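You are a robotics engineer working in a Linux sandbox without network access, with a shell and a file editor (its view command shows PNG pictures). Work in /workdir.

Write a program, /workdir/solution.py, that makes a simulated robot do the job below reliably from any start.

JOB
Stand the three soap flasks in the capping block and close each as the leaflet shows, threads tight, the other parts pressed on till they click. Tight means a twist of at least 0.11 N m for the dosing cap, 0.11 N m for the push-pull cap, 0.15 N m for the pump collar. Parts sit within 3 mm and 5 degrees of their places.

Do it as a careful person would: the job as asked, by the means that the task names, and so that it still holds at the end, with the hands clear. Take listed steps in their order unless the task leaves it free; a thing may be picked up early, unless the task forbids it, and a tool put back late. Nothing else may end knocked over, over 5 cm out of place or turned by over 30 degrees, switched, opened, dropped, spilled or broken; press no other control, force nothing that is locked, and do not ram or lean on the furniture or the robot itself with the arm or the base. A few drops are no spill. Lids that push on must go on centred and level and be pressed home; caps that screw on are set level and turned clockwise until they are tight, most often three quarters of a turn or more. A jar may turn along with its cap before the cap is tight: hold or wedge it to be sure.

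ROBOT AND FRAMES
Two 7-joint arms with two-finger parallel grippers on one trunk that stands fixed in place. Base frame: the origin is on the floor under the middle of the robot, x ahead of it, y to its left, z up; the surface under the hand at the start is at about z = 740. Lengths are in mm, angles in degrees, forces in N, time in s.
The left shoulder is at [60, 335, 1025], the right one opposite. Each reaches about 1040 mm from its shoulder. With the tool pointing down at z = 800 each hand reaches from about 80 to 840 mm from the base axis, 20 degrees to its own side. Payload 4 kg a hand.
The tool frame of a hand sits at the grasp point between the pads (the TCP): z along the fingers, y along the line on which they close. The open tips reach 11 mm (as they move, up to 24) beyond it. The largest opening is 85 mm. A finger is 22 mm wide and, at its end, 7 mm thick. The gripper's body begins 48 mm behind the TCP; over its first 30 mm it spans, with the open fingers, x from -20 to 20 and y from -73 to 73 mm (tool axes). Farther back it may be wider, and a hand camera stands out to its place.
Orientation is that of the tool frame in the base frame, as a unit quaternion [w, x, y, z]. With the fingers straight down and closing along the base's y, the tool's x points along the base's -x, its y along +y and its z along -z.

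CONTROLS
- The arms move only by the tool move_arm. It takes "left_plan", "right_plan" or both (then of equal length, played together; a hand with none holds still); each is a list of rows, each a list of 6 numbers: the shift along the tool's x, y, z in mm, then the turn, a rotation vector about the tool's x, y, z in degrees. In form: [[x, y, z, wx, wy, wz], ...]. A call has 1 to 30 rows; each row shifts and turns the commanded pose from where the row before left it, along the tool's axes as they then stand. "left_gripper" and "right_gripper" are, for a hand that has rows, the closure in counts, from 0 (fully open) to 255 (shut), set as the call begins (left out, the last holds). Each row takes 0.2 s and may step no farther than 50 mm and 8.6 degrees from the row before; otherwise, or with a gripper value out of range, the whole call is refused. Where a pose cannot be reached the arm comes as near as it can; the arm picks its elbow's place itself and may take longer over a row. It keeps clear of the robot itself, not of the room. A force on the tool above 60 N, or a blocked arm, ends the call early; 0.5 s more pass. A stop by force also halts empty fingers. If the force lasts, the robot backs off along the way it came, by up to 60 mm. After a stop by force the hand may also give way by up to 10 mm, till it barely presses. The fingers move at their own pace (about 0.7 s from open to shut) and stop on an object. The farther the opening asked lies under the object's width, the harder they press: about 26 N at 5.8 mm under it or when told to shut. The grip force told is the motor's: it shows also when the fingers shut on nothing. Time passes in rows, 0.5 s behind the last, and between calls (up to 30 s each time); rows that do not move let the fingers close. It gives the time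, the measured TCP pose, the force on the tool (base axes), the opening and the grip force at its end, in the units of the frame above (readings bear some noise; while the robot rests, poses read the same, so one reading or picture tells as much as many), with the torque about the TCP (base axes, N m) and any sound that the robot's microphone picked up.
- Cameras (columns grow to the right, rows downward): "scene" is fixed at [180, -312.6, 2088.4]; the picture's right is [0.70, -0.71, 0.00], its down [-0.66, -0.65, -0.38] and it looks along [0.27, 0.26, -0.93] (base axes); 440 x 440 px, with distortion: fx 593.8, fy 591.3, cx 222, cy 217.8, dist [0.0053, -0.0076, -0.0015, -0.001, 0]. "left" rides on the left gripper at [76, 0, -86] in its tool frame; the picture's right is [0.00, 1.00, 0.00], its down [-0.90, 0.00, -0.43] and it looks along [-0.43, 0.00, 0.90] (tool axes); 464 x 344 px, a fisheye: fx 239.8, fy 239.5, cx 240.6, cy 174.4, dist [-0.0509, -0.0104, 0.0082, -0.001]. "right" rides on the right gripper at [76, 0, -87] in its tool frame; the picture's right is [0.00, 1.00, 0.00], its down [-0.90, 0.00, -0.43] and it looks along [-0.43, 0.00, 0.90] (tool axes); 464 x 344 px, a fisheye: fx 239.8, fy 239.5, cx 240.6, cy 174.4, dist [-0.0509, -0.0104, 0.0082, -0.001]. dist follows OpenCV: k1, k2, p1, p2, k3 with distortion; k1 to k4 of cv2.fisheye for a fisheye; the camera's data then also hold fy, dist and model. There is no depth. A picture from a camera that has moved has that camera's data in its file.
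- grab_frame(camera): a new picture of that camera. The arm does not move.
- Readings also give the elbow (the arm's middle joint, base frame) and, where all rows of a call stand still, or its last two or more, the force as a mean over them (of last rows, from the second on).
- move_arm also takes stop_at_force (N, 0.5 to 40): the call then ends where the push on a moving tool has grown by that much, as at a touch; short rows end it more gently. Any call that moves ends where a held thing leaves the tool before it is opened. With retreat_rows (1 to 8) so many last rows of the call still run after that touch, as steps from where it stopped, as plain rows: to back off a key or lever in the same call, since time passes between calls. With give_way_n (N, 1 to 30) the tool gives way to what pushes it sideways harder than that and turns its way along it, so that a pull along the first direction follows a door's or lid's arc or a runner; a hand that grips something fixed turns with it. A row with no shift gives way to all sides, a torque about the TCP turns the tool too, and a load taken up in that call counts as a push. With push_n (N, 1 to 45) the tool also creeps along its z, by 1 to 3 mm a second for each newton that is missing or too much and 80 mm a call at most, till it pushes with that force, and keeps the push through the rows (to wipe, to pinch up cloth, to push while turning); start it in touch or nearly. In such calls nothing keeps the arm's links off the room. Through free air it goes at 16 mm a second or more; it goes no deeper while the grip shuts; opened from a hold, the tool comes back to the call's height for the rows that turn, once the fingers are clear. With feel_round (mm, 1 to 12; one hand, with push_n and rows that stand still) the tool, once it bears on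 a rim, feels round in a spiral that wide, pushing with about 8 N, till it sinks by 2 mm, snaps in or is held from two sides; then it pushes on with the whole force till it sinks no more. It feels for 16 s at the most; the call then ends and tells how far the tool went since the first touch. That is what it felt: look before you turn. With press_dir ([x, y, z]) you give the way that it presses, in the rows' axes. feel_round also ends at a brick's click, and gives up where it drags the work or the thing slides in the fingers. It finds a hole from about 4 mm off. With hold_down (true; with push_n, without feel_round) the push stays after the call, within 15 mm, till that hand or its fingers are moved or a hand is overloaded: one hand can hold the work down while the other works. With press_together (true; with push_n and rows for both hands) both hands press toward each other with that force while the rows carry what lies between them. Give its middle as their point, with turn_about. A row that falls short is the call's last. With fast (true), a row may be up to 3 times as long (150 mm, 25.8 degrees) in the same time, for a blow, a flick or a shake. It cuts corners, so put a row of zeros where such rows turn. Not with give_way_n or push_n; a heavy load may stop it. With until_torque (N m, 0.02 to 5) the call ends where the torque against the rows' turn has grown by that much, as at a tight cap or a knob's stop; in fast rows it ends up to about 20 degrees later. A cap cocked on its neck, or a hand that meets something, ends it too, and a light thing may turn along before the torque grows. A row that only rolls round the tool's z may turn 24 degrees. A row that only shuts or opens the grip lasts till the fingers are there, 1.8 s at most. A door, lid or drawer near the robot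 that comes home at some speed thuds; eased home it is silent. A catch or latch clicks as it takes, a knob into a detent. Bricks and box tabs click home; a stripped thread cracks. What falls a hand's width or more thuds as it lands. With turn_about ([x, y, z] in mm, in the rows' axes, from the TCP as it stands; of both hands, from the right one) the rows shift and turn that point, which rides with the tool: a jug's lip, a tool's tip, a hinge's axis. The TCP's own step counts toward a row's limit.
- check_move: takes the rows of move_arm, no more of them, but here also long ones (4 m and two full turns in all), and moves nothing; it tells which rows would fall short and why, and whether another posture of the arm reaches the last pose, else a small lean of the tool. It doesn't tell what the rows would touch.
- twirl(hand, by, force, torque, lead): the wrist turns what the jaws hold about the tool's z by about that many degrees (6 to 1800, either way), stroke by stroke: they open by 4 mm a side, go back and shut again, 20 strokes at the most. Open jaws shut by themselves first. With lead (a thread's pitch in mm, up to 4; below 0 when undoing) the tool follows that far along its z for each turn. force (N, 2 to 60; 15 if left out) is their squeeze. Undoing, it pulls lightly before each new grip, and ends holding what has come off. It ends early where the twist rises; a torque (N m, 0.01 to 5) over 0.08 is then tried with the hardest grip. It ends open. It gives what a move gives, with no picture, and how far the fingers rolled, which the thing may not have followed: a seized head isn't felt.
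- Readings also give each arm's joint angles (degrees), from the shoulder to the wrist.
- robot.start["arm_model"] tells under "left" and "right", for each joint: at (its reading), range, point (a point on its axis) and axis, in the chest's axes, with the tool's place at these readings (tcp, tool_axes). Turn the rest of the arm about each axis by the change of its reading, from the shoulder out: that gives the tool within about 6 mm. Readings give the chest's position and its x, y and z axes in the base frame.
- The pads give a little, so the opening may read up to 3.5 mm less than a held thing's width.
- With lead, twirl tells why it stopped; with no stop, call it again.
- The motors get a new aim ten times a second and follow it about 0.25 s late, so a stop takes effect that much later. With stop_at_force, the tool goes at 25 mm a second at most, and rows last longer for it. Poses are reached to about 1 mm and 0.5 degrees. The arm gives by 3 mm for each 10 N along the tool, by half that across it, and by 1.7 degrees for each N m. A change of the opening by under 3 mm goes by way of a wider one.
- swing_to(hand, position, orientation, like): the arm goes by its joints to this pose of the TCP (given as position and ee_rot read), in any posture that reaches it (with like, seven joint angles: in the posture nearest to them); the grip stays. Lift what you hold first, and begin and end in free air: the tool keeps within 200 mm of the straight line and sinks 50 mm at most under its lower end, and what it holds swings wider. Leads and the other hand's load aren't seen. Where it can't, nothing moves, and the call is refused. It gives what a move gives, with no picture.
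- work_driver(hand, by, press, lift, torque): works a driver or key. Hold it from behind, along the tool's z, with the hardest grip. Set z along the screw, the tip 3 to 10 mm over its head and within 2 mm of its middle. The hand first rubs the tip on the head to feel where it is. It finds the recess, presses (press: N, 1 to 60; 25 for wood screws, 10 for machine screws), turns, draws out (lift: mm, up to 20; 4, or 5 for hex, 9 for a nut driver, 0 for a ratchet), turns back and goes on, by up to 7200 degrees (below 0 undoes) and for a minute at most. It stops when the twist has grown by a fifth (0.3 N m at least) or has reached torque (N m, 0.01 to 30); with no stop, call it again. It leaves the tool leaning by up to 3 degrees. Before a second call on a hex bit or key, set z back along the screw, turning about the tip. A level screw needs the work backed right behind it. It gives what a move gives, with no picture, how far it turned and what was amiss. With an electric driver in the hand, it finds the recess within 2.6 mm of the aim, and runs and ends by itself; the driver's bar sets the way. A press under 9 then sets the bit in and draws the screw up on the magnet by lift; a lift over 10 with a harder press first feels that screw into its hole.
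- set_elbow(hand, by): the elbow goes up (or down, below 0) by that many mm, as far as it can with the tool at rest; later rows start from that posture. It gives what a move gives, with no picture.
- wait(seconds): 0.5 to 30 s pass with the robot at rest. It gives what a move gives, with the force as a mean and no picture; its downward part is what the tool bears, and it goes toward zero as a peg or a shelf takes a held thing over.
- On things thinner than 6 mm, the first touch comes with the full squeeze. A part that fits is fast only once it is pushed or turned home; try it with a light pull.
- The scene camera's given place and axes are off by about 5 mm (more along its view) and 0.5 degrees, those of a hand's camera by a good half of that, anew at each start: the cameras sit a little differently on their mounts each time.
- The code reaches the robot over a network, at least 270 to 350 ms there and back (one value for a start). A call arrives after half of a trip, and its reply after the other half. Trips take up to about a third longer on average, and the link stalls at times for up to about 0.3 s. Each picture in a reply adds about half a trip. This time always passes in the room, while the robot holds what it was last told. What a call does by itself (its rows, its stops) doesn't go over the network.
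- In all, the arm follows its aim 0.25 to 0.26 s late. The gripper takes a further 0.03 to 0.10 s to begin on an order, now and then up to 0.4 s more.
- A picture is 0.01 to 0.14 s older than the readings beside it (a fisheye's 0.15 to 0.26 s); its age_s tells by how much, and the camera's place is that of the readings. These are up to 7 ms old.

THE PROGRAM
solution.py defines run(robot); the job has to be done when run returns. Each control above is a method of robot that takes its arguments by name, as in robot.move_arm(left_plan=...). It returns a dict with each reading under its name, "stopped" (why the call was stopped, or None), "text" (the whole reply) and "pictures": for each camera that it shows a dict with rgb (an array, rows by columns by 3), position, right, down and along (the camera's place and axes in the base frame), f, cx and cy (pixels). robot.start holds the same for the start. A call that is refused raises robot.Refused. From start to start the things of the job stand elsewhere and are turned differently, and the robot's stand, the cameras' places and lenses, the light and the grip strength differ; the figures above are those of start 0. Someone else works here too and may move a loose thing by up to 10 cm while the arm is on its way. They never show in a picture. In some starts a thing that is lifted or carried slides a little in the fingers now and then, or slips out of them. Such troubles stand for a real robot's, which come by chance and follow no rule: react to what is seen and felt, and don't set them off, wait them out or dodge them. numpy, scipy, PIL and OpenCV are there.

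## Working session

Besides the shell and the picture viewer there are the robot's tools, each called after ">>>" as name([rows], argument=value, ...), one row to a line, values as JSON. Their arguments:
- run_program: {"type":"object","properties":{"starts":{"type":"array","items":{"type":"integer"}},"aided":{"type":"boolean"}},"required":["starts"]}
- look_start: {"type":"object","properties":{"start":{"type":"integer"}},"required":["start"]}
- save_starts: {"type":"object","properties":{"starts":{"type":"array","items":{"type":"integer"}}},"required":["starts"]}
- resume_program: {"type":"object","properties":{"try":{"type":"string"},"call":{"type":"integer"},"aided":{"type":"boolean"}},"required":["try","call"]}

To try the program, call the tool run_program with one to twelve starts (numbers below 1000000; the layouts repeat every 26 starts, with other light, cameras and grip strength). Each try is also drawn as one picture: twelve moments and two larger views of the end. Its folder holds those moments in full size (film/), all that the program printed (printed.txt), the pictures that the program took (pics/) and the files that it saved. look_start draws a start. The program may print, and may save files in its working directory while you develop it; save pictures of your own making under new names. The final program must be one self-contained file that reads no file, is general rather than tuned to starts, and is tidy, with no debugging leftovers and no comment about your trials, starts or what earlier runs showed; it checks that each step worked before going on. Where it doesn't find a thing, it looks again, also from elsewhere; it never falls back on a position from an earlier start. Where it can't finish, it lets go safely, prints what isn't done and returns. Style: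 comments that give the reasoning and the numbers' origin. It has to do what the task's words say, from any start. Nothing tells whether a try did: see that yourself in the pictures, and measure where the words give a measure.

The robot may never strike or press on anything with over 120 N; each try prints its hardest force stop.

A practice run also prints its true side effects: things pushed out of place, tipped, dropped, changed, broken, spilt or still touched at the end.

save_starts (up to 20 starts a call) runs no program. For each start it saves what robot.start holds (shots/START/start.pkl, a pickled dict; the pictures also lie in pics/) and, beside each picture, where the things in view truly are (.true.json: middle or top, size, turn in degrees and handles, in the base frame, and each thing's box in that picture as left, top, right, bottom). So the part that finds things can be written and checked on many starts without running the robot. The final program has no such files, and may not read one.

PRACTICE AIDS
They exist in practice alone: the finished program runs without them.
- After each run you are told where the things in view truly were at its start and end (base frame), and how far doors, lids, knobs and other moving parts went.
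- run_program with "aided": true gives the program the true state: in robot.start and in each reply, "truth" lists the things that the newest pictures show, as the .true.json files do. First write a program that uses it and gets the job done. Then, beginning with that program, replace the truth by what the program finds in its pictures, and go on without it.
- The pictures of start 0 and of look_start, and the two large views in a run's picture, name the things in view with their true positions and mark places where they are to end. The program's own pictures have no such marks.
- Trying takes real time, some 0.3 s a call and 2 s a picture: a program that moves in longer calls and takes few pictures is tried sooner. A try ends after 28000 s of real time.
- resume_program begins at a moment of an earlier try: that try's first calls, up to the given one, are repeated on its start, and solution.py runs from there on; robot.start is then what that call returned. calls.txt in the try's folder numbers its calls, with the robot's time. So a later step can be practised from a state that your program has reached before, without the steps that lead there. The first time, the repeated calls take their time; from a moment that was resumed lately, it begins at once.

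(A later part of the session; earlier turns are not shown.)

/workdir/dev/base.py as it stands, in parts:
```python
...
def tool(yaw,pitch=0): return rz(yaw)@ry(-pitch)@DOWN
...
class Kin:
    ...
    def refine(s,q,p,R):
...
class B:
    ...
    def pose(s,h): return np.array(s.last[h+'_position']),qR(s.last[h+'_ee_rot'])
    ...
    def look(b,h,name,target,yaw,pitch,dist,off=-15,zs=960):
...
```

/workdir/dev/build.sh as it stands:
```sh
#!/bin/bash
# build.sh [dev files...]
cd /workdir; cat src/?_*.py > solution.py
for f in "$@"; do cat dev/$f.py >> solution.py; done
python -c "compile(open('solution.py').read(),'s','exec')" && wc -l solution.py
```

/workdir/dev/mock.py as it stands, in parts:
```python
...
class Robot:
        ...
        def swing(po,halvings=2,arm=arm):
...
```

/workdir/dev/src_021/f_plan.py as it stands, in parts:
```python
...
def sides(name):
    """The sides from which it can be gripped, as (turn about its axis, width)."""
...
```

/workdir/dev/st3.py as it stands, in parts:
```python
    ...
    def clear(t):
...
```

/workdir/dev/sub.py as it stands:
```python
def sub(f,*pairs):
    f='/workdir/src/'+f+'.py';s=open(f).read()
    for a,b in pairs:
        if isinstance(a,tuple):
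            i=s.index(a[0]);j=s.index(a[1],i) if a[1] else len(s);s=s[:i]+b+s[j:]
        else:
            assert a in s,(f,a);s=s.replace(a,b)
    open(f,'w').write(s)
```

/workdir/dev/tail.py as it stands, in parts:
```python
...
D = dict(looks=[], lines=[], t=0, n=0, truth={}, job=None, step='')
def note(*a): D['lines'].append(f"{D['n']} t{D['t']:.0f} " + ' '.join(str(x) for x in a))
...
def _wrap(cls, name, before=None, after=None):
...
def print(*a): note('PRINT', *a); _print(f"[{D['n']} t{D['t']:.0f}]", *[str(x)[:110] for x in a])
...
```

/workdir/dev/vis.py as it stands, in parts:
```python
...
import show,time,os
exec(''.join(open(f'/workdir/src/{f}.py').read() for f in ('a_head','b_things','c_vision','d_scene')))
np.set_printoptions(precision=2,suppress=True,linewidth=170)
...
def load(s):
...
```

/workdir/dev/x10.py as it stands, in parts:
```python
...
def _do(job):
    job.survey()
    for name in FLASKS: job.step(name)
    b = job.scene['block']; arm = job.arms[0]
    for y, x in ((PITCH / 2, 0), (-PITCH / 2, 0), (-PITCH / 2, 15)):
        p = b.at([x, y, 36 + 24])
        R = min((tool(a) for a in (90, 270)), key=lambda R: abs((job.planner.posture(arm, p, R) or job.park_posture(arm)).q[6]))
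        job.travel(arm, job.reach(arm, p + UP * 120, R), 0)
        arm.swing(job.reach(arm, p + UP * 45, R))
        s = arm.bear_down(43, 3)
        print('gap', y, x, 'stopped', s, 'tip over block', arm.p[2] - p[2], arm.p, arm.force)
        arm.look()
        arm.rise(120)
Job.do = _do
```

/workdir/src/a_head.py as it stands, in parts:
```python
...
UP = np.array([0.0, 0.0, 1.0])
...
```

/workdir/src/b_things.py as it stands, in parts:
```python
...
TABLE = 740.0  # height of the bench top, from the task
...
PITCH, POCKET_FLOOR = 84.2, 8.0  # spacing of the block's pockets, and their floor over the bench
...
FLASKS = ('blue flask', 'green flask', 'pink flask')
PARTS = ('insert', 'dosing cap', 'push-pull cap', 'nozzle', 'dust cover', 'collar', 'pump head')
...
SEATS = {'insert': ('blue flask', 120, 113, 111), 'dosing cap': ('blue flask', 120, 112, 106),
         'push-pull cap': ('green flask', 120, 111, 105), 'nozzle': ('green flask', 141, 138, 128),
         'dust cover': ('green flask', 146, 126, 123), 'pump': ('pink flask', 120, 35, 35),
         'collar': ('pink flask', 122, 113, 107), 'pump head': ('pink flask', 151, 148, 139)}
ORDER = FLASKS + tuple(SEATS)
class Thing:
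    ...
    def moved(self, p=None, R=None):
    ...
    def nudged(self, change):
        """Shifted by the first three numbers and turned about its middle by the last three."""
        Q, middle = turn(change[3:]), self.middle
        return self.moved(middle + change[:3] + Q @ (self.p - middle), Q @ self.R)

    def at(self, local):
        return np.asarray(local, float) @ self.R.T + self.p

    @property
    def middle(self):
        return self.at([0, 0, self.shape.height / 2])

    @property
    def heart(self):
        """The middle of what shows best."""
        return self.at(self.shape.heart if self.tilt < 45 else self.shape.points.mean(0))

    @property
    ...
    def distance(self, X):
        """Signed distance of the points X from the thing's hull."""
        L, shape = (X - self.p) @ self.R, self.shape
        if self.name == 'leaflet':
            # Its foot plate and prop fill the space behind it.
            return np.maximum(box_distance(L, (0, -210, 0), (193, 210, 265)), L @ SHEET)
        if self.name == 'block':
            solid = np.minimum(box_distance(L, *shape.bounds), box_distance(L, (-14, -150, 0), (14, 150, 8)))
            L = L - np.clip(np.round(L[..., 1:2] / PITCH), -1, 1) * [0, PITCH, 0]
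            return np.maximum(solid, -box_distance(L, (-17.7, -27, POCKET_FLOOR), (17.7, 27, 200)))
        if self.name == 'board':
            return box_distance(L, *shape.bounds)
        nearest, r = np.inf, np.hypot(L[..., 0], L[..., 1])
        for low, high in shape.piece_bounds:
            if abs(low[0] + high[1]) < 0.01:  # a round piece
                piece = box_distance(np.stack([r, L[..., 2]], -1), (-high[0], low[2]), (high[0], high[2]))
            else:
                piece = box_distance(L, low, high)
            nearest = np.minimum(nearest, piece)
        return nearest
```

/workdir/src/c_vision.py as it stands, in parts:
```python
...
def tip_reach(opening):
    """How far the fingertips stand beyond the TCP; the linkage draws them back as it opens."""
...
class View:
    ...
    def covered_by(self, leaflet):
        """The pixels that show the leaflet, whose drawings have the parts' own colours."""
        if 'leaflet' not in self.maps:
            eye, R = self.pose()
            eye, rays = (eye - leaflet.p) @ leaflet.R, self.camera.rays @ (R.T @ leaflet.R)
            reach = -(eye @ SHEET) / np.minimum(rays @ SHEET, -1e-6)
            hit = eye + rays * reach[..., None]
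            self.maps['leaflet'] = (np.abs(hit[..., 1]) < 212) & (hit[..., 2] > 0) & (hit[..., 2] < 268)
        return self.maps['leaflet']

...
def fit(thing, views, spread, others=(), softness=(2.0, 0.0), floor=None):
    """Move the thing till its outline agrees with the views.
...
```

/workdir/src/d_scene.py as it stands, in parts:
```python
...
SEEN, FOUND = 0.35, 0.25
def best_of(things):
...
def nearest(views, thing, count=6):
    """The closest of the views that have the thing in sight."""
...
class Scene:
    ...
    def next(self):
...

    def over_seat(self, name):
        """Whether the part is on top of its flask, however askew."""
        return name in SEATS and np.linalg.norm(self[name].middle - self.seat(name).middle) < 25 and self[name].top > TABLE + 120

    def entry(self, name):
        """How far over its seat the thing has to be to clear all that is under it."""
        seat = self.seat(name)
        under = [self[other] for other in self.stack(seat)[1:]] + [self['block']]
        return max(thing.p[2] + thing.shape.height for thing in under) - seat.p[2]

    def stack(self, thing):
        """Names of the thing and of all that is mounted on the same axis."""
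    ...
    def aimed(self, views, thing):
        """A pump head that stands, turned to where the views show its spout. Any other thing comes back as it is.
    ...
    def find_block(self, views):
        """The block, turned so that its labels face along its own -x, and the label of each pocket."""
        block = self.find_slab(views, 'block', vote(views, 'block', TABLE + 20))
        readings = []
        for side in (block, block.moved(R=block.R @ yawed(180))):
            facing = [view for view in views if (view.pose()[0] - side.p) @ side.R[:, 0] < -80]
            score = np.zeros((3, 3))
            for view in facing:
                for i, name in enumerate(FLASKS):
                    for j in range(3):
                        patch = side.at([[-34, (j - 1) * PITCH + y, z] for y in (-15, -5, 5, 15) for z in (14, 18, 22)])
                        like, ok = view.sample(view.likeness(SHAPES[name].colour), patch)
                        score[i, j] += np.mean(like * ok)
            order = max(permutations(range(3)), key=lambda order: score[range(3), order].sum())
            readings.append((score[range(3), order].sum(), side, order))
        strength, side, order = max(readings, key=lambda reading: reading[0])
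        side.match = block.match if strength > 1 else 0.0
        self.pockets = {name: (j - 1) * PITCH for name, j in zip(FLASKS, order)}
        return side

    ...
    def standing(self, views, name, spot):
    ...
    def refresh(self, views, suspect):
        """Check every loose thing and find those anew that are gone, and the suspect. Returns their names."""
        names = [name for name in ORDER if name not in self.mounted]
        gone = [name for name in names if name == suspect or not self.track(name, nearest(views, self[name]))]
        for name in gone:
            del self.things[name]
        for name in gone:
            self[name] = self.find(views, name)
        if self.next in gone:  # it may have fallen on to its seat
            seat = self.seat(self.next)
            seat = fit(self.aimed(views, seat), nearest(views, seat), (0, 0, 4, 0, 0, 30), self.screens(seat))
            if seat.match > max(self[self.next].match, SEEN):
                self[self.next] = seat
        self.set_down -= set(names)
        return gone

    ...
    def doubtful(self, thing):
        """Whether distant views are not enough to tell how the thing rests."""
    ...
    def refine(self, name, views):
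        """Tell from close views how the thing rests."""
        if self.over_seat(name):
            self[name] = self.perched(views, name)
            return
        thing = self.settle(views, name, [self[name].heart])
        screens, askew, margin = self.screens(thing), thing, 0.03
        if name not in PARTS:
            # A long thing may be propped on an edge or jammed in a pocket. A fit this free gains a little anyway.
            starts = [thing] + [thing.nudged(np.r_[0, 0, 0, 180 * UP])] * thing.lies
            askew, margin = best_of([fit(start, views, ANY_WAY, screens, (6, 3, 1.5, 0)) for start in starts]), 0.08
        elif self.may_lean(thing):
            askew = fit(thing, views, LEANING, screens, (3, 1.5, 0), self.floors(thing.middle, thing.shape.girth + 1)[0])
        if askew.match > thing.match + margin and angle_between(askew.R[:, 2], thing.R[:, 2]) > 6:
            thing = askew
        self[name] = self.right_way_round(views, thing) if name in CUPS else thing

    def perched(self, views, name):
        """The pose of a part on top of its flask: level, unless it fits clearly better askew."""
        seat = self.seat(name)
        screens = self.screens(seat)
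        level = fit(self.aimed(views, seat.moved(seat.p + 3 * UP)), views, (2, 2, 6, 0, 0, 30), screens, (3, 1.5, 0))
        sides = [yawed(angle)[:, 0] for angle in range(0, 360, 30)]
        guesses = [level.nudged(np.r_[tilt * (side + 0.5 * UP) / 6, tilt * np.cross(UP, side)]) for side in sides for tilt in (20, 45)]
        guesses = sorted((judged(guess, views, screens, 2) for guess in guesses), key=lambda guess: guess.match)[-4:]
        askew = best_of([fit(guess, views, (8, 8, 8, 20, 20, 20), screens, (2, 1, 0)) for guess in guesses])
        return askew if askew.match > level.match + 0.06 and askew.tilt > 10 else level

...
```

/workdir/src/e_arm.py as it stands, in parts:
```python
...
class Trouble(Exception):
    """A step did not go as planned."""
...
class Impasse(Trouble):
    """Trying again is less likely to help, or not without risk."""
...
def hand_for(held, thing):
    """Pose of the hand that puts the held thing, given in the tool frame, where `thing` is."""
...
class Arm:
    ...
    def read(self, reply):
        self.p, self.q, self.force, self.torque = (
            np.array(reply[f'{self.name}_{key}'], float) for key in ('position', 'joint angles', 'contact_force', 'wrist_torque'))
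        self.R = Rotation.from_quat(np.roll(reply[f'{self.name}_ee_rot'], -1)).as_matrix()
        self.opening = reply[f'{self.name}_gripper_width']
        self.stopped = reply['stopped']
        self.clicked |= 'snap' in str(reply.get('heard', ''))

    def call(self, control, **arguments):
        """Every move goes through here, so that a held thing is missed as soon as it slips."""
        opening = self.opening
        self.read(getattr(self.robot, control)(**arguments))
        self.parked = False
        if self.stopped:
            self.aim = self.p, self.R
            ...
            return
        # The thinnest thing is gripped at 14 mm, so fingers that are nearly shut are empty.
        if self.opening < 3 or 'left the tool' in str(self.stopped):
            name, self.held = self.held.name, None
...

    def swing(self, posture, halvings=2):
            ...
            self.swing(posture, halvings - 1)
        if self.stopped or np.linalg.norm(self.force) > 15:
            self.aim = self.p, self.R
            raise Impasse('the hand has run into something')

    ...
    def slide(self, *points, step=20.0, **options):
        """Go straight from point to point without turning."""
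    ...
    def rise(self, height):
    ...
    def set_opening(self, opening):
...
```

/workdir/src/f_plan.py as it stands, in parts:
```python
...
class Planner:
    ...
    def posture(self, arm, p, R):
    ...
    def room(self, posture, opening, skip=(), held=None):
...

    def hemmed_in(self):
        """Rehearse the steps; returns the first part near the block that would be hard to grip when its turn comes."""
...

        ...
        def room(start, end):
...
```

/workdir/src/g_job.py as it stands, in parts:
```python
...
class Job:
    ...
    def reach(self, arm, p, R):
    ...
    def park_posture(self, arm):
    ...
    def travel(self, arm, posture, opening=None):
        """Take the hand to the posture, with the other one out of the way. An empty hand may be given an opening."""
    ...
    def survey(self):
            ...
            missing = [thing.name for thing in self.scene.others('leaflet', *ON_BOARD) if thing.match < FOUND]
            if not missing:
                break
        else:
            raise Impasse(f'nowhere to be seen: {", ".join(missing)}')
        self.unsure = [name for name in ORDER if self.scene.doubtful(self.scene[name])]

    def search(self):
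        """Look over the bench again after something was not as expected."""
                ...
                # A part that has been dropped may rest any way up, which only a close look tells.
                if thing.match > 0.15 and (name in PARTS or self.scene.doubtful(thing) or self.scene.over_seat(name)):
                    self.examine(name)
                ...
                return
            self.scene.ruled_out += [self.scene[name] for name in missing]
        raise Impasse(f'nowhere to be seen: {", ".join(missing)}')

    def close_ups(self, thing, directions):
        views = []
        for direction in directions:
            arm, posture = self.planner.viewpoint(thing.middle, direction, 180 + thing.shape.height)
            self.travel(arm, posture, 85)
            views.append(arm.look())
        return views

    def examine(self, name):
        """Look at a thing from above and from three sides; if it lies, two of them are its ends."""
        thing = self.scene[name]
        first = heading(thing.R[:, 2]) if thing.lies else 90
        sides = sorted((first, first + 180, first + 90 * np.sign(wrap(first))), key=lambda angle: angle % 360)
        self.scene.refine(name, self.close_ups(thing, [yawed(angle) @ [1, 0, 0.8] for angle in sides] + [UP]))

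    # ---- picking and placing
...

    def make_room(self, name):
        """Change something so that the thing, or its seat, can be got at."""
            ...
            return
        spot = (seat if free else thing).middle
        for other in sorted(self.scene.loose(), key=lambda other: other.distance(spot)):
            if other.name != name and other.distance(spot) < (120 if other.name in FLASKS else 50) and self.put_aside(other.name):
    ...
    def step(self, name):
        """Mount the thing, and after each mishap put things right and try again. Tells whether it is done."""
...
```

```bash
cd /workdir; python - <<'EOF'
s=open('dev/x10.py').read()
s=s.replace("for name in FLASKS: job.step(name)","for name in ORDER[:-1]: job.step(name)").replace("((PITCH / 2, 0), (-PITCH / 2, 0), (-PITCH / 2, 15))","((PITCH / 2, 0), (PITCH / 2, 20), (-PITCH / 2, 0), (-PITCH / 2, 20))")
s=s.replace("""        R = min((tool(a) for a in (90, 270)), key=lambda R: abs((job.planner.posture(arm, p, R) or job.park_posture(arm)).q[6]))
""","""        R = tool(a)
""").replace("for y, x in (","for a, (y, x) in product((90, 270), (").replace("20)):\n","20))):\n").replace("print('gap', y, x, 'stopped', s, 'tip over block', arm.p[2] - p[2], arm.p, arm.force)","print('gap', a, y, x, 'stopped', s, 'tip over block %.1f' % (arm.p[2] - p[2]), arm.p)").replace("        arm.look()\n","")
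open('dev/x10.py','w').write(s)
EOF
cat dev/x10.py; dev/build.sh tail x10
```

```text
# ======== experiment: depth of the gap between the flasks
def _do(job):
    job.survey()
    for name in ORDER[:-1]: job.step(name)
    b = job.scene['block']; arm = job.arms[0]
    for a, (y, x) in product((90, 270), ((PITCH / 2, 0), (PITCH / 2, 20), (-PITCH / 2, 0), (-PITCH / 2, 20))):
        p = b.at([x, y, 36 + 24])
        R = tool(a)
        job.travel(arm, job.reach(arm, p + UP * 120, R), 0)
        arm.swing(job.reach(arm, p + UP * 45, R))
        s = arm.bear_down(43, 3)
        print('gap', a, y, x, 'stopped', s, 'tip over block %.1f' % (arm.p[2] - p[2]), arm.p)
        arm.rise(120)
Job.do = _do
2211 solution.py
```

>>> run_program(starts=[0], aided=true)

```text
start 0: the program ran to its end; ended at 833 s after 346 calls; force stops 0; side effects: none; picture: runs/040_start0/film.png
truly, at the start (base frame, mm): laundry soap flask middle [619.0, 311.0, 800.0], turned -8.0 degrees; dish soap flask middle [510.0, 414.0, 800.0], turned -93.0 degrees; hand soap flask middle [706.0, 233.0, 800.0], turned -177.0 degrees; pump body middle [701.0, -259.0, 811.0], turned -90.0 degrees; pouring insert middle [708.0, 84.0, 753.0], turned -89.0 degrees; dosing cap middle [800.0, -216.0, 760.0], turned 60.0 degrees; push-pull cap middle [363.0, -44.0, 758.0], turned -80.0 degrees; push-pull nozzle middle [457.0, 15.0, 749.0], turned -148.0 degrees; dust cover middle [471.0, 100.0, 754.0], turned -159.0 degrees; pump collar middle [591.0, -338.0, 749.0], turned 144.0 degrees; pump head middle [559.0, -267.0, 762.0], turned -105.0 degrees; closure board middle [633.0, -197.0, 789.0], turned -90.0 degrees
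truly, at the end (base frame, mm): laundry soap flask middle [610.0, 185.0, 808.0], turned -90.0 degrees; dish soap flask middle [610.0, 101.0, 808.0], turned -90.0 degrees; hand soap flask middle [610.0, 15.0, 808.0], turned 90.0 degrees; pump body middle [610.0, 15.0, 841.0], turned -108.0 degrees; dosing cap middle [610.0, 185.0, 874.0], turned -118.0 degrees; push-pull cap middle [610.0, 101.0, 871.0], turned 68.0 degrees; dust cover middle [610.0, 101.0, 886.0], turned -138.0 degrees; pump collar middle [610.0, 15.0, 864.0], turned -30.0 degrees; pump head middle [558.0, -267.0, 762.0], turned -105.0 degrees; closure board middle [633.0, -198.0, 789.0], turned -90.0 degrees
[165 t402] nozzle: the nozzle is not where it was
[236 t558] pump: the pump slipped out of the fingers
[237 t559] pump: the hand has run into something
[309 t744] gap 90 42.1 0 stopped True tip over block 10.2 [612.  142.  810.2]
[314 t754] gap 90 42.1 20 stopped True tip over block 10.2 [632.4 142.8 810.2]
[320 t766] gap 90 -42.1 0 stopped True tip over block 16.7 [612.   58.8 816.7]
[324 t776] gap 90 -42.1 20 stopped True tip over block 16.8 [631.5  58.8 816.8]
[329 t794] gap 270 42.1 0 stopped True tip over block 16.9 [611.  142.2 816.9]
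[333 t804] gap 270 42.1 20 stopped True tip over block 16.8 [631.8 142.9 816.8]
[338 t814] gap 270 -42.1 0 stopped True tip over block 16.0 [611.5  58.3 816. ]
[343 t826] gap 270 -42.1 20 stopped True tip over block 3.6 [631.3  58.2 803.6]
[346 t833] Not done: blue flask, green flask, pink flask, insert, dosing cap, push-pull cap, nozzle, dust cover, pump, co
```

```bash
cd /workdir; cat dev/tr.sh; dev/tr.sh 040 0 224 244 230; dev/tr.sh 040 0 262 282 150 | grep -v ' \. '; dev/tr.sh 040 0 160 166 200;  grep -E 'PICK nozzle' runs/040_start0/trace.txt | cut -c1-150
```

```text
#!/bin/bash
# tr.sh run start from to
awk -v a=$3 -v b=$4 '$1+0>=a && $1+0<=b' /workdir/runs/$1_start$2/trace.txt | sed 's/stopped in row \([0-9]*\) ([a-z]* hand): /STOP\1 /; s/the force on the tool changed.*/force/; s/  */ /g; s/, / /g; s/true-belief/tb/' | cut -c1-${5:-170}
224 t536 . mo l bear_down<set_on 21 [611.4 100.2 902.6] e [ 0.4 -0.1 9.7] F [-0.9 0.0 0.1] Tz 0.02 w 27.8 26.0 STOP19 force
225 t539 . mo l bear_down<set_on 14 [611.3 100.5 899.2] e [-0.1 0.3 13. ] F [-0.1 0.5 1.2] Tz 0.0 w 27.8 25.3 snap STOP13 force
226 t540 . mo l set_opening<release 1 [610.8 101.3 899.2] e [-0.5 0.8 0. ] F [0.7 -0.2 0.1] Tz -0.02 w 41.6 0.2 
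227 t542 . mo l rise<let_go 3 [609.7 100.5 947.1] e [-1.6 0. -1.9] F [0.0 1.4 -0.1] Tz 0.0 w 41.6 0.0 
228 t542 LOOK confirm dust cover tb [-1.3 0.5 0. ] tool [ 1.1 0.8 -0. ] tilt 0 yaw -138.0 foot 871.0
228 t542 TRACK dust cover match 0.82 ('err' array([-1.2 0.5 -0. ]))
228 t542 == MOUNT pump
228 t542 PICK pump right lean 12/12 cost 12 open 28 from [ 701.8 -259.4 753. ] tilt 0 to [610.9 16.7 783. ] held [-21.9 0. 112.4]
229 t546 . sw l park<travel 0 [399.7 450.1 1070.0] e [-0.3 0.1 0. ] F [0.3 0.4 0.1] Tz 0.01 w 41.6 0.1 
230 t547 . mo r set_opening<travel 1 [400.2 -349.9 1070.5] e [0.2 0.1 0.5] F [-0.5 0.0 -0.7] Tz 0.0 w 28.0 0.1 
231 t550 . sw r travel<sight 0 [700.8 -258.0 966.6] e [ 0.4 0. -0.9] F [-0.2 0.6 -0.8] Tz 0.03 w 28.0 0.1 
232 t550 LOOK sight pump tb [-0.8 0.4 0. ] tool [-0.8 0.3 -0.2] tilt 0 yaw -90.0 foot 753.0
232 t550 TRACK pump match 0.60 ('err' array([-1.6 0.5 -0. ]))
233 t552 . sw r take_hold<pick 0 [699.1 -257.4 903.7] e [-0.3 0.2 -0.1] F [0.2 0.6 0.5] Tz -0.01 w 28.0 0.0 
234 t555 . mo r take_hold<pick 10 [700.0 -256.5 867.0] e [ 0.6 1.1 -0.5] F [-1.1 -1.1 0.3] Tz -0.01 w 28.0 0.0 
235 t556 . mo r set_opening<grip 1 [700.2 -257.0 868.2] e [0.8 0.6 0.7] F [0.4 1.3 2.5] Tz -0.03 w 14.5 25.9 
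236 t558 . mo r rise<pick 6 [700.5 -257.7 966.5] e [ 1.1 -0.1 -1. ] F [-1.0 0.5 0.8] Tz 0.0 w 0.1 21.1 
236 t558 PRINT pump: the pump slipped out of the fingers
237 t559 . sw r park<search 0 [700.6 -257.5 966.4] e [ 300.6 92.5 -103.6] F [-0.7 0.8 -0.7] Tz 0.02 w 0.1 21.0 stopped (right hand): the held thing left the tool; the commanded pose is now the measured one ('POSTURE' array([ 50.2 
237 t559 PRINT pump: the hand has run into something
238 t562 . sw r park<search 0 [399.9 -349.8 1070.1] e [-0.1 0.2 0.1] F [-0.2 0.4 -0.2] Tz 0.01 w 0.1 21.3 
239 t563 . mo l set_opening<overview 1 [399.6 450.3 1070.0] e [-0.4 0.3 0. ] F [-0.1 0.4 -0.1] Tz 0.0 w 85.3 0.0 
240 t567 . sw l overview<search 0 [560.5 249.4 1049.8] e [ 0.5 -0.6 -0.2] F [0.0 -1.0 0.4] Tz 0.01 w 85.3 0.0 
242 t572 . sw l overview<search 0 [639.7 200.7 1060.3] e [-0.3 0.7 0.3] F [-0.6 0.3 -0.9] Tz -0.03 w 85.3 0.0 
244 t578 . sw l overview<search 0 [619.9 280.1 1070.0] e [-0.1 0.1 0. ] F [0.8 -0.4 0.6] Tz -0.02 w 85.3 0.1 
272 t645 LOOK confirm pump tb [-0.9 -1.5 0. ] tool [-1.7 -0. -0.4] tilt 0 yaw -106.0 foot 783.0
272 t645 TRACK pump match 0.41 ('err' array([-0.5 3.7 -0. ]))
272 t645 == MOUNT collar
272 t645 PICK collar right lean 0/0 cost 3 open 46 from [ 592.3 -337.9 740. ] tilt 0 to [610.9 16.7 855. ] held [ 0. 0. 27.2]
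276 t651 LOOK sight collar tb [-1.3 -0.1 0. ] tool [-1.2 -0.4 -0. ] tilt 0 yaw 144.0 foot 740.0
276 t651 TRACK collar match 0.87 ('err' array([ 0.5 -0.2 -0. ]))
160 t396 . mo l set_opening<release 1 [611.2 99.6 880.6] e [ 0. -1.7 -0.1] F [-0.2 -0.1 0.5] Tz 0.0 w 42.2 0.0 
161 t397 . mo l rise<let_go 3 [614.2 101.5 937.3] e [ 3. 0.2 -0.5] F [-0.4 0.2 0.1] Tz 0.0 w 42.2 0.0 
161 t397 == MOUNT nozzle
161 t397 PICK nozzle left lean 0/0 cost 1 open 32 from [457.5 14.9 740. ] tilt 0 to [610.9 100.3 876. ] held [ 0. 0. 28.]
162 t398 . mo l set_opening<travel 1 [614.1 101.5 936.8] e [ 2.9 0.2 -1. ] F [0.2 1.4 0.4] Tz 0.01 w 31.2 0.1 
163 t401 . sw l travel<sight 0 [457.7 14.8 899.8] e [ 0.2 -0.1 -0.2] F [-0.2 -0.4 -0.4] Tz 0.0 w 31.8 0.1 
164 t402 . sw l travel<sight 0 [457.7 15.2 805.8] e [ 0.2 0.3 -0.2] F [0.1 0.6 0.2] Tz 0.01 w 31.8 0.0 
165 t402 LOOK sight nozzle tb [ 38.5 -49.9 -0. ] tool [21. 59.4 -0.2] tilt 0 yaw -147.0 foot 740.0
165 t402 TRACK nozzle None None
165 t402 PRINT nozzle: the nozzle is not where it was
166 t404 . mo l rise<free_hands 2 [457.2 15.1 836.8] e [-0.3 0.2 0.8] F [-0.5 -0.3 -0.2] Tz 0.04 w 31.8 0.2 
161 t397 PICK nozzle left lean 0/0 cost 1 open 32 from [457.5  14.9 740. ] tilt 0 to [610.9 100.3 876. ] held [ 0.  0. 28.]
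196 t482 PICK nozzle left lean 0/0 cost 2 open 32 from [516.4 -61.5 740. ] tilt 0 to [610.9 100.3 876. ] held [ 0.  0. 28.]
```

```bash
cd /workdir/dev; cat > e.py <<'EOF'
from sub import sub
sub('e_arm',
("""        if self.stopped or np.linalg.norm(self.force) > 15:
            self.aim = self.p, self.R""",
"""        if self.let_slip:  # only the late notice of a slip that the opening has told of already
            self.swing(posture, halvings)
        if self.stopped or np.linalg.norm(self.force) > 15:
            self.aim = self.p, self.R"""),
("""        self.stopped = reply['stopped']
""","""        self.stopped = reply['stopped']
        self.let_slip = 'left the tool' in str(self.stopped)
"""),
("if self.opening < 3 or 'left the tool' in str(self.stopped):","if self.opening < 3 or self.let_slip:"))
sub('d_scene',
(("    def over_seat(self, name):","    def entry(self"),
'''    def perches(self, name):
        """The thing's seat and, for a part, its poses on top of the other flasks."""
        seat = self.seat(name)
        wrong = [self[flask] for flask in FLASKS if name in PARTS and flask != SEATS[name][0]]
        return [seat] + [seat.moved(np.r_[flask.p[:2], max(self[other].top for other in self.stack(flask))]) for flask in wrong]

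    def perch(self, name):
        """The one of those poses that the part has come to rest at, however askew, or None."""
        part = self[name]
        perches = self.perches(name) if name in SEATS and part.top > TABLE + 120 else []
        return next((perch for perch in perches if np.linalg.norm(part.middle - perch.middle) < 25), None)

    def between_flasks(self, part):
        """Whether the part is on top of the block between two pockets."""
        x, y, z = self['block'].local(part.middle)
        return abs(x) < 40 and abs(abs(y) - PITCH / 2) < 20 and z > self['block'].shape.height

'''),
("""        if self.next in gone:  # it may have fallen on to its seat
            seat = self.seat(self.next)
            seat = fit(self.aimed(views, seat), nearest(views, seat), (0, 0, 4, 0, 0, 30), self.screens(seat))
            if seat.match > max(self[self.next].match, SEEN):
                self[self.next] = seat
""","""        for perch in self.perches(self.next) if self.next in gone else []:  # it may have fallen on to one
            there = fit(self.aimed(views, perch), nearest(views, perch), (0, 0, 4, 0, 0, 30), self.screens(perch))
            if there.match > max(self[self.next].match, SEEN):
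                self[self.next] = there
"""),
("""        if self.over_seat(name):
            self[name] = self.perched(views, name)
""","""        if self.perch(name):
            self[name] = self.perched(views, self.perch(name))
"""),
('''    def perched(self, views, name):
        """The pose of a part on top of its flask: level, unless it fits clearly better askew."""
        seat = self.seat(name)
        screens = self.screens(seat)
        level = fit(self.aimed(views, seat.moved(seat.p + 3 * UP)), views''','''    def perched(self, views, perch):
        """The pose of a part on top of a flask: level, unless it fits clearly better askew."""
        screens = self.screens(perch)
        level = fit(self.aimed(views, perch.moved(perch.p + 3 * UP)), views'''),
("(view.pose()[0] - side.p) @ side.R[:, 0] < -80","side.local(view.pose()[0])[0] < -80"))
sub('b_things',
("""    @property
    def middle(self):""","""    def local(self, X):
        return (X - self.p) @ self.R

    @property
    def middle(self):"""),
("L, shape = (X - self.p) @ self.R, self.shape","L, shape = self.local(X), self.shape"))
sub('c_vision',("eye, rays = (eye - leaflet.p) @ leaflet.R,","eye, rays = leaflet.local(eye),"))
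sub('f_plan',
("    def hemmed_in(self):",'''    def sweep(self, part):
        """An arm and the postures that take its shut fingers down behind a part between the flasks, out to the front and up."""
        scene, block = self.scene, self.scene['block']
        y = np.copysign(PITCH / 2, block.local(part.middle)[1])
        behind, before = block.local(part.at(part.shape.points))[:, 0].max() + 18, block.shape.bounds[0][0] - 5
        # The camera's mount, 83 mm behind the TCP, has to pass over the closures on both sides.
        tops = [scene[name].top for name in scene.mounted if abs(block.local(scene[name].p)[1] - y) < PITCH]
        z = max(block.top + 6 + tip_reach(0), max(tops, default=0) - 80) - TABLE
        path = block.at([[behind, y, z + 140], [behind, y, z], [before, y, z], [before, y, z + 140]])
        for arm, yaw in product(sorted(self.arms, key=lambda arm: arm.parked), (90, 270)):
            postures = [self.posture(arm, p, block.R @ tool(yaw)) for p in path]
            # Edgeways, the fingers pass between the flasks with 2 mm to spare, which the hand's rough boxes would deny.
            if all(posture and self.room(posture, 0, [part.name, *scene.mounted]) > 1 for posture in postures):
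                if np.ptp([posture.q[6] for posture in postures]) < 90:
                    return arm, postures
        raise Impasse(f'the {part.name} is stuck between the flasks')

    def hemmed_in(self):'''))
sub('g_job',
("self.scene.doubtful(thing) or self.scene.over_seat(name)):","self.scene.doubtful(thing) or self.scene.perch(name)):"),
("""            if not missing:
                self.scene.ruled_out.clear()
                return
            self.scene.ruled_out += [self.scene[name] for name in missing]
        raise Impasse(f'nowhere to be seen: {", ".join(missing)}')
""",'''            self.scene.ruled_out += [self.scene[name] for name in missing]
            if all(name in PARTS and self.found_between_flasks(name) for name in missing):
                self.scene.ruled_out.clear()
                return
        raise Impasse(f'nowhere to be seen: {", ".join(missing)}')

    def found_between_flasks(self, name):
        """The flasks hide the top of the block from afar, so a lost part is sought there from close by."""
        scene, block = self.scene, self.scene['block']
        for y in (PITCH / 2, -PITCH / 2):
            guesses = [Thing(name, block.at([x, y, block.shape.height])) for x in (0, -14, 14, -28, 28)]
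            views = self.close_ups(guesses[0], [block.R @ [x, 0, 1] for x in (-1, 0, 0.6)])
            scene[name] = best_of([scene.standing(views, name, guess.heart) for guess in guesses])
            scene.refine(name, views)
            if scene[name].match > SEEN and scene.between_flasks(scene[name]):
                return True
        return False
'''),
('''    def make_room(self, name):''','''    def sweep(self, name):
        """Push a part out from between the flasks and off the block, then see where it has gone."""
        arm, (above, *path) = self.planner.sweep(self.scene[name])
        self.handled = name
        self.travel(arm, above, 0)
        arm.slide(*[posture.p for posture in path], step=3, stop_at_force=6)
        arm.rise(above.p[2] - arm.p[2])
        self.search()

    def make_room(self, name):'''),
("""            return
        spot = (seat if free else thing).middle""","""            return
        if self.scene.between_flasks(thing):
            return self.sweep(name)
        spot = (seat if free else thing).middle"""))
EOF
python e.py; cd ..; grep -n over_seat src/* dev/tail.py dev/mock.py; cat > dev/x11.py <<'EOF'


# ======== experiment: drops between the flasks and on to wrong necks
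_set_on1 = Job.set_on
def _set_on(job, arm, seat):
    if 'rng' not in D:
        D['rng'] = np.random.default_rng(int(1e3 * arm.camera.focal[0]) + SEED)
        D['todo'] = list(D['rng'].permutation(PARTS)[:3])
    rng, name = D['rng'], seat.name
    if name in D['todo']:
        D['todo'].remove(name)
        b = job.scene['block']
        if rng.random() < 0.25:
            t = job.scene.perches(name)[-1]; goal = t.p + UP * 8
        else:
            goal = b.at([rng.uniform(-12, 12), rng.choice([-1, 1]) * PITCH / 2, 0]); goal[2] = 880
        p, R = hand_for(arm.held, seat.moved(goal))
        while job.planner.room(job.reach(arm, p, R), arm.opening + 8, [name]) < 3: p = p + 4 * UP
        job.travel(arm, job.reach(arm, p + UP * 40, R)); arm.swing(job.reach(arm, p, R))
        print('DROP', name, b.local(arm.load().p))
        held, arm.held = arm.held, None; arm.set_opening(arm.opening + 6); arm.rise(40); arm.held = held; arm.set_opening(0)
        raise Trouble('not dropped')
    return _set_on1(job, arm, seat)
Job.set_on = _set_on
def _where(job, name):
    t = job.scene[name]; tr = D['truth'].get(name)
    return job.scene['block'].local(t.middle), 't%.0f m%.2f' % (t.tilt, t.match), tr and (job.scene['block'].local(np.array(tr['centre'])), tr['tilt'])
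_wrap(Job, 'found_between_flasks', None, lambda job, r, name: print('GAP', name, r, *_where(job, name)))
_wrap(Job, 'sweep', lambda job, name: print('SWEEP', name, *_where(job, name)))
_wrap(Job, 'examine', None, lambda job, r, name: note('EXAMINED', name, *_where(job, name)))
SEED = 1
EOF
dev/build.sh tail x11
```

```text
2283 solution.py
```

>>> run_program(starts=[0,2,21,25,19,4], aided=true)

```text
start 0: the program ran to its end; ended at 1453 s after 572 calls; force stops 0; side effects: none; picture: runs/041_start0/film.png
truly, at the start (base frame, mm): laundry soap flask middle [619.0, 311.0, 800.0], turned -8.0 degrees; dish soap flask middle [510.0, 414.0, 800.0], turned -93.0 degrees; hand soap flask middle [706.0, 233.0, 800.0], turned -177.0 degrees; pump body middle [701.0, -259.0, 811.0], turned -90.0 degrees; pouring insert middle [708.0, 84.0, 753.0], turned -89.0 degrees; dosing cap middle [800.0, -216.0, 760.0], turned 60.0 degrees; push-pull cap middle [363.0, -44.0, 758.0], turned -80.0 degrees; push-pull nozzle middle [457.0, 15.0, 749.0], turned -148.0 degrees; dust cover middle [471.0, 100.0, 754.0], turned -159.0 degrees; pump collar middle [591.0, -338.0, 749.0], turned 144.0 degrees; pump head middle [559.0, -267.0, 762.0], turned -105.0 degrees; closure board middle [633.0, -197.0, 789.0], turned -90.0 degrees
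truly, at the end (base frame, mm): laundry soap flask middle [610.0, 185.0, 808.0], turned -90.0 degrees; dish soap flask middle [611.0, 100.0, 808.0], turned -90.0 degrees; hand soap flask middle [611.0, 15.0, 808.0], turned 90.0 degrees; pump body middle [610.0, 14.0, 841.0], turned -47.0 degrees; dosing cap middle [610.0, 185.0, 874.0], turned -116.0 degrees; push-pull cap middle [611.0, 100.0, 871.0], turned 74.0 degrees; dust cover middle [611.0, 100.0, 886.0], turned 80.0 degrees; pump collar middle [611.0, 15.0, 864.0], turned -12.0 degrees; pump head middle [601.0, 14.0, 899.0], turned -90.0 degrees; closure board middle [633.0, -197.0, 789.0], turned -90.0 degrees
[166 t401] nozzle: the nozzle is not where it was
[207 t502] DROP nozzle [  8.1  42.  148.8]
[210 t505] nozzle: the nozzle slipped out of the fingers
[237 t581] GAP nozzle True [10.7 41.  44.5] t0 m0.80 (array([ 8.5, 41.5, 45. ]), 0)
[237 t581] SWEEP nozzle [10.7 41.  44.5] t0 m0.80 (array([ 8.5, 41.5, 45. ]), 0)
[328 t828] DROP dust cover [  6.5 -42.4 140.1]
[331 t832] dust cover: the dust cover slipped out of the fingers
[367 t913] GAP dust cover True [  7.1 -42.5  50. ] t0 m0.86 (array([  6.7, -42.5,  50. ]), 0)
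[367 t913] SWEEP dust cover [  7.1 -42.5  50. ] t0 m0.86 (array([  6.7, -42.5,  50. ]), 0)
[505 t1298] pump head: a place is out of reach
[572 t1453] The three flasks stand in the block and are closed.

start 2: the program ran to its end; ended at 2507 s after 894 calls; force stops 0; side effects: none; picture: runs/041_start2/film.png
truly, at the start (base frame, mm): laundry soap flask middle [758.0, 361.0, 800.0], turned -147.0 degrees; dish soap flask middle [698.0, 189.0, 800.0], turned 116.0 degrees; hand soap flask middle [621.0, 321.0, 800.0], turned -78.0 degrees; pump body middle [701.0, -359.0, 811.0], turned -90.0 degrees; pouring insert middle [491.0, -368.0, 753.0], turned -46.0 degrees; dosing cap middle [699.0, -121.0, 760.0], turned 37.0 degrees; push-pull cap middle [653.0, -484.0, 758.0], turned 162.0 degrees; push-pull nozzle middle [486.0, -297.0, 749.0], turned 99.0 degrees; dust cover middle [466.0, -60.0, 754.0], turned -56.0 degrees; pump collar middle [856.0, -193.0, 749.0], turned 6.0 degrees; pump head middle [606.0, -351.0, 762.0], turned 104.0 degrees; closure board middle [633.0, -297.0, 789.0], turned -90.0 degrees
truly, at the end (base frame, mm): laundry soap flask middle [610.0, 85.0, 808.0], turned -91.0 degrees; dish soap flask middle [610.0, -1.0, 808.0], turned 90.0 degrees; hand soap flask middle [609.0, -86.0, 808.0], turned -90.0 degrees; pump body middle [609.0, -85.0, 841.0], turned -60.0 degrees; dosing cap middle [610.0, 85.0, 874.0], turned -126.0 degrees; push-pull cap middle [610.0, -1.0, 871.0], turned 109.0 degrees; dust cover middle [610.0, -1.0, 886.0], turned -90.0 degrees; pump collar middle [609.0, -86.0, 864.0], turned -136.0 degrees; pump head middle [529.0, 64.0, 752.0], turned -152.0 degrees; closure board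 middle [633.0, -297.0, 789.0], turned -90.0 degrees
[166 t406] DROP nozzle [  7.8  41.9 148.2]
[169 t410] nozzle: the nozzle slipped out of the fingers
[197 t490] GAP nozzle True [ 9.2 41.6 44.5] t0 m0.78 (array([ 8.1, 41.5, 45. ]), 0)
[197 t490] SWEEP nozzle [ 9.2 41.6 44.5] t0 m0.78 (array([ 8.1, 41.5, 45. ]), 0)
[304 t790] DROP dust cover [  6.9 -42.7 139.8]
[307 t795] dust cover: the dust cover slipped out of the fingers
[465 t1177] DROP pump head [ 11.2  42.2 144.7]
[468 t1181] pump head: the pump head slipped out of the fingers
[515 t1309] GAP pump head False [-6.7  1.5 19.5] t0 m0.00 (array([-59.9,  41.5,  12. ]), 180)
[702 t1956] pump head: the pump head could not be gripped as it has to be
[752 t2084] GAP pump head False [ -6.6 -17.   47.5] t0 m0.00 (array([-80.9,  64.4,  12. ]), 180)
[800 t2209] GAP pump head False [ -6.7 -17.6  47.5] t0 m0.00 (array([-80.9,  64.4,  12. ]), 180)
[823 t2283] pump head: the pump head is not where it was
[860 t2403] pump head: the pump head is stuck where it cannot be gripped
[892 t2497] pump head: the pump head is stuck where it cannot be gripped
[894 t2507] Not done: pump head.

start 21: the program ran to its end; ended at 679 s after 262 calls; force stops 0; side effects: none; picture: runs/041_start21/film.png
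truly, at the start (base frame, mm): laundry soap flask middle [553.0, 269.0, 800.0], turned -27.0 degrees; dish soap flask middle [679.0, 290.0, 800.0], turned -129.0 degrees; hand soap flask middle [575.0, 140.0, 800.0], turned -13.0 degrees; pump body middle [814.0, -402.0, 811.0], turned -106.0 degrees; pouring insert middle [575.0, 52.0, 753.0], turned 158.0 degrees; dosing cap middle [440.0, -238.0, 760.0], turned 161.0 degrees; push-pull cap middle [779.0, -245.0, 768.0], turned -154.0 degrees; push-pull nozzle middle [534.0, -287.0, 749.0], turned 75.0 degrees; dust cover middle [697.0, -364.0, 764.0], turned -40.0 degrees; pump collar middle [543.0, -180.0, 749.0], turned 137.0 degrees; pump head middle [750.0, -128.0, 752.0], turned -149.0 degrees; closure board middle [766.0, -324.0, 789.0], turned -106.0 degrees
truly, at the end (base frame, mm): laundry soap flask middle [660.0, 84.0, 808.0], turned -90.0 degrees; dish soap flask middle [661.0, 0.0, 808.0], turned -90.0 degrees; hand soap flask middle [660.0, -84.0, 808.0], turned -90.0 degrees; pump body middle [814.0, -402.0, 811.0], turned -106.0 degrees; dosing cap middle [660.0, 84.0, 874.0], turned 147.0 degrees; push-pull cap middle [661.0, 0.0, 871.0], turned 43.0 degrees; push-pull nozzle middle [668.0, 44.0, 785.0], turned 130.0 degrees; dust cover middle [697.0, -364.0, 764.0], turned -40.0 degrees; pump collar middle [543.0, -180.0, 749.0], turned 137.0 degrees; pump head middle [750.0, -128.0, 752.0], turned -149.0 degrees
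[172 t414] DROP nozzle [  7.5  43.  152.2]
[175 t418] nozzle: the nozzle slipped out of the fingers
[203 t496] GAP nozzle True [ 9.9 43.  44.5] t0 m0.80 (array([ 7.7, 43.4, 45. ]), 0)
[203 t496] SWEEP nozzle [ 9.9 43.  44.5] t0 m0.80 (array([ 7.7, 43.4, 45. ]), 0)
[203 t496] nozzle: the nozzle is stuck between the flasks
[231 t585] GAP nozzle True [ 9.5 44.  44.5] t0 m0.89 (array([ 7.7, 43.4, 45. ]), 0)
[231 t585] SWEEP nozzle [ 9.5 44.  44.5] t0 m0.89 (array([ 7.7, 43.4, 45. ]), 0)
[231 t585] nozzle: the nozzle is stuck between the flasks
[260 t667] GAP nozzle True [ 8.5 43.6 44.5] t0 m0.88 (array([ 7.7, 43.4, 45. ]), 0)
[260 t667] SWEEP nozzle [ 8.5 43.6 44.5] t0 m0.88 (array([ 7.7, 43.4, 45. ]), 0)
[260 t667] nozzle: the nozzle is stuck between the flasks
[262 t679] Not done: nozzle, dust cover, pump, collar, pump head.

start 25: the program ran to its end; ended at 1193 s after 453 calls; force stops 0; side effects: none; picture: runs/041_start25/film.png
truly, at the start (base frame, mm): laundry soap flask middle [701.0, 448.0, 800.0], turned -102.0 degrees; dish soap flask middle [550.0, 280.0, 800.0], turned -102.0 degrees; hand soap flask middle [504.0, 359.0, 800.0], turned -152.0 degrees; pump body middle [793.0, -287.0, 811.0], turned -89.0 degrees; pouring insert middle [717.0, -8.0, 753.0], turned -40.0 degrees; dosing cap middle [719.0, -226.0, 770.0], turned 128.0 degrees; push-pull cap middle [555.0, -40.0, 758.0], turned -50.0 degrees; push-pull nozzle middle [652.0, -90.0, 749.0], turned -55.0 degrees; dust cover middle [563.0, 115.0, 754.0], turned -136.0 degrees; pump collar middle [585.0, -95.0, 749.0], turned -1.0 degrees; pump head middle [505.0, -250.0, 752.0], turned -52.0 degrees; closure board middle [724.0, -226.0, 789.0], turned -89.0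 degrees
truly, at the end (base frame, mm): laundry soap flask middle [660.0, 184.0, 808.0], turned -91.0 degrees; dish soap flask middle [660.0, 101.0, 808.0], turned -90.0 degrees; hand soap flask middle [660.0, 16.0, 808.0], turned 89.0 degrees; pump body middle [793.0, -287.0, 811.0], turned -89.0 degrees; dosing cap middle [660.0, 184.0, 874.0], turned -48.0 degrees; push-pull cap middle [660.0, 101.0, 871.0], turned 54.0 degrees; push-pull nozzle middle [660.0, 101.0, 885.0], turned -89.0 degrees; dust cover middle [685.0, 68.0, 790.0], turned -139.0 degrees; pump collar middle [585.0, -95.0, 749.0], turned -1.0 degrees; pump head middle [505.0, -250.0, 752.0], turned -52.0 degrees
[80 t193] insert: the push-pull cap is not where it was
[224 t541] DROP nozzle [  7.5  42.4 139.5]
[227 t545] nozzle: the nozzle slipped out of the fingers
[255 t628] GAP nozzle True [ 9.9 41.3 44.5] t0 m0.82 (array([ 7.8, 42.3, 45. ]), 0)
[255 t628] SWEEP nozzle [ 9.9 41.3 44.5] t0 m0.82 (array([ 7.8, 42.3, 45. ]), 0)
[339 t861] DROP dust cover [  7.2 -42.3 139.5]
[342 t865] dust cover: the dust cover slipped out of the fingers
[379 t956] SWEEP dust cover [ 24.7 -32.1  50. ] t0 m0.84 (array([ 24.8, -31.7,  50. ]), 0)
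[379 t956] dust cover: the dust cover is stuck between the flasks
[415 t1064] GAP dust cover True [ 25.2 -32.2  50. ] t0 m0.86 (array([ 24.8, -31.7,  50. ]), 0)
[415 t1064] SWEEP dust cover [ 25.2 -32.2  50. ] t0 m0.86 (array([ 24.8, -31.7,  50. ]), 0)
[415 t1064] dust cover: the dust cover is stuck between the flasks
[451 t1174] GAP dust cover True [ 24.8 -32.4  50. ] t0 m0.85 (array([ 24.8, -31.7,  50. ]), 0)
[451 t1174] SWEEP dust cover [ 24.8 -32.4  50. ] t0 m0.85 (array([ 24.8, -31.7,  50. ]), 0)
[451 t1174] dust cover: the dust cover is stuck between the flasks
[453 t1192] Not done: dust cover, pump, collar, pump head.

start 19: the program ran to its end; ended at 744 s after 285 calls; force stops 0; side effects: none; picture: runs/041_start19/film.png
truly, at the start (base frame, mm): laundry soap flask middle [546.0, 183.0, 800.0], turned 104.0 degrees; dish soap flask middle [730.0, 175.0, 800.0], turned 48.0 degrees; hand soap flask middle [827.0, 295.0, 800.0], turned 91.0 degrees; pump body middle [751.0, -309.0, 811.0], turned -90.0 degrees; pouring insert middle [524.0, -207.0, 753.0], turned 4.0 degrees; dosing cap middle [496.0, -282.0, 760.0], turned 14.0 degrees; push-pull cap middle [509.0, -146.0, 758.0], turned 93.0 degrees; push-pull nozzle middle [739.0, 108.0, 749.0], turned 56.0 degrees; dust cover middle [864.0, -247.0, 754.0], turned -48.0 degrees; pump collar middle [552.0, -396.0, 749.0], turned 7.0 degrees; pump head middle [648.0, -385.0, 752.0], turned -64.0 degrees; closure board middle [683.0, -247.0, 789.0], turned -90.0 degrees
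truly, at the end (base frame, mm): laundry soap flask middle [660.0, 135.0, 808.0], turned 90.0 degrees; dish soap flask middle [661.0, 50.0, 808.0], turned -90.0 degrees; hand soap flask middle [661.0, -35.0, 808.0], turned 90.0 degrees; pump body middle [751.0, -309.0, 811.0], turned -90.0 degrees; dosing cap middle [660.0, 135.0, 874.0], turned -89.0 degrees; push-pull cap middle [661.0, 50.0, 871.0], turned -124.0 degrees; push-pull nozzle middle [669.0, 92.0, 785.0], turned 8.0 degrees; dust cover middle [864.0, -247.0, 754.0], turned -48.0 degrees; pump collar middle [552.0, -396.0, 749.0], turned 7.0 degrees; pump head middle [648.0, -385.0, 752.0], turned -64.0 degrees; closure board middle [683.0, -247.0, 789.0], turned -90.0 degrees
[195 t487] DROP nozzle [  7.6  41.3 147.4]
[198 t492] nozzle: the nozzle slipped out of the fingers
[226 t572] GAP nozzle True [10.8 41.5 44.5] t0 m0.76 (array([ 7.8, 41.9, 45. ]), 0)
[226 t572] SWEEP nozzle [10.8 41.5 44.5] t0 m0.76 (array([ 7.8, 41.9, 45. ]), 0)
[226 t572] nozzle: the nozzle is stuck between the flasks
[255 t656] GAP nozzle True [ 9.5 43.  44.5] t0 m0.87 (array([ 7.8, 41.9, 45. ]), 0)
[255 t656] SWEEP nozzle [ 9.5 43.  44.5] t0 m0.87 (array([ 7.8, 41.9, 45. ]), 0)
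[255 t656] nozzle: the nozzle is stuck between the flasks
[283 t732] GAP nozzle True [10.9 42.5 44.5] t0 m0.89 (array([ 7.8, 41.9, 45. ]), 0)
[283 t732] SWEEP nozzle [10.9 42.5 44.5] t0 m0.89 (array([ 7.8, 41.9, 45. ]), 0)
[283 t732] nozzle: the nozzle is stuck between the flasks
[285 t744] Not done: nozzle, dust cover, pump, collar, pump head.

start 4: the program ran to its end; ended at 1098 s after 447 calls; force stops 0; side effects: none; picture: runs/041_start4/film.png
truly, at the start (base frame, mm): laundry soap flask middle [691.0, 201.0, 800.0], turned -111.0 degrees; dish soap flask middle [629.0, 404.0, 800.0], turned -145.0 degrees; hand soap flask middle [587.0, 129.0, 800.0], turned 122.0 degrees; pump body middle [794.0, -385.0, 811.0], turned -94.0 degrees; pouring insert middle [616.0, 33.0, 753.0], turned 45.0 degrees; dosing cap middle [796.0, -113.0, 760.0], turned 96.0 degrees; push-pull cap middle [531.0, -295.0, 758.0], turned 177.0 degrees; push-pull nozzle middle [524.0, -23.0, 749.0], turned 117.0 degrees; dust cover middle [753.0, -257.0, 764.0], turned 179.0 degrees; pump collar middle [888.0, -263.0, 749.0], turned -76.0 degrees; pump head middle [682.0, -284.0, 762.0], turned -89.0 degrees; closure board middle [731.0, -318.0, 789.0], turned -94.0 degrees
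truly, at the end (base frame, mm): laundry soap flask middle [710.0, 84.0, 808.0], turned 90.0 degrees; dish soap flask middle [711.0, 1.0, 808.0], turned 89.0 degrees; hand soap flask middle [709.0, -85.0, 808.0], turned 90.0 degrees; pump body middle [710.0, -85.0, 841.0], turned -67.0 degrees; dosing cap middle [710.0, 84.0, 874.0], turned -37.0 degrees; push-pull cap middle [711.0, 1.0, 871.0], turned -5.0 degrees; dust cover middle [711.0, 1.0, 886.0], turned 109.0 degrees; pump collar middle [709.0, -85.0, 864.0], turned 106.0 degrees; pump head middle [700.0, -85.0, 899.0], turned -90.0 degrees
[197 t472] nozzle: a place is out of reach
[257 t626] DROP dust cover [  6.7 -42.4 139.2]
[260 t631] dust cover: the dust cover slipped out of the fingers
[395 t959] pump head: a place is out of reach
[447 t1098] The three flasks stand in the block and are closed.
```

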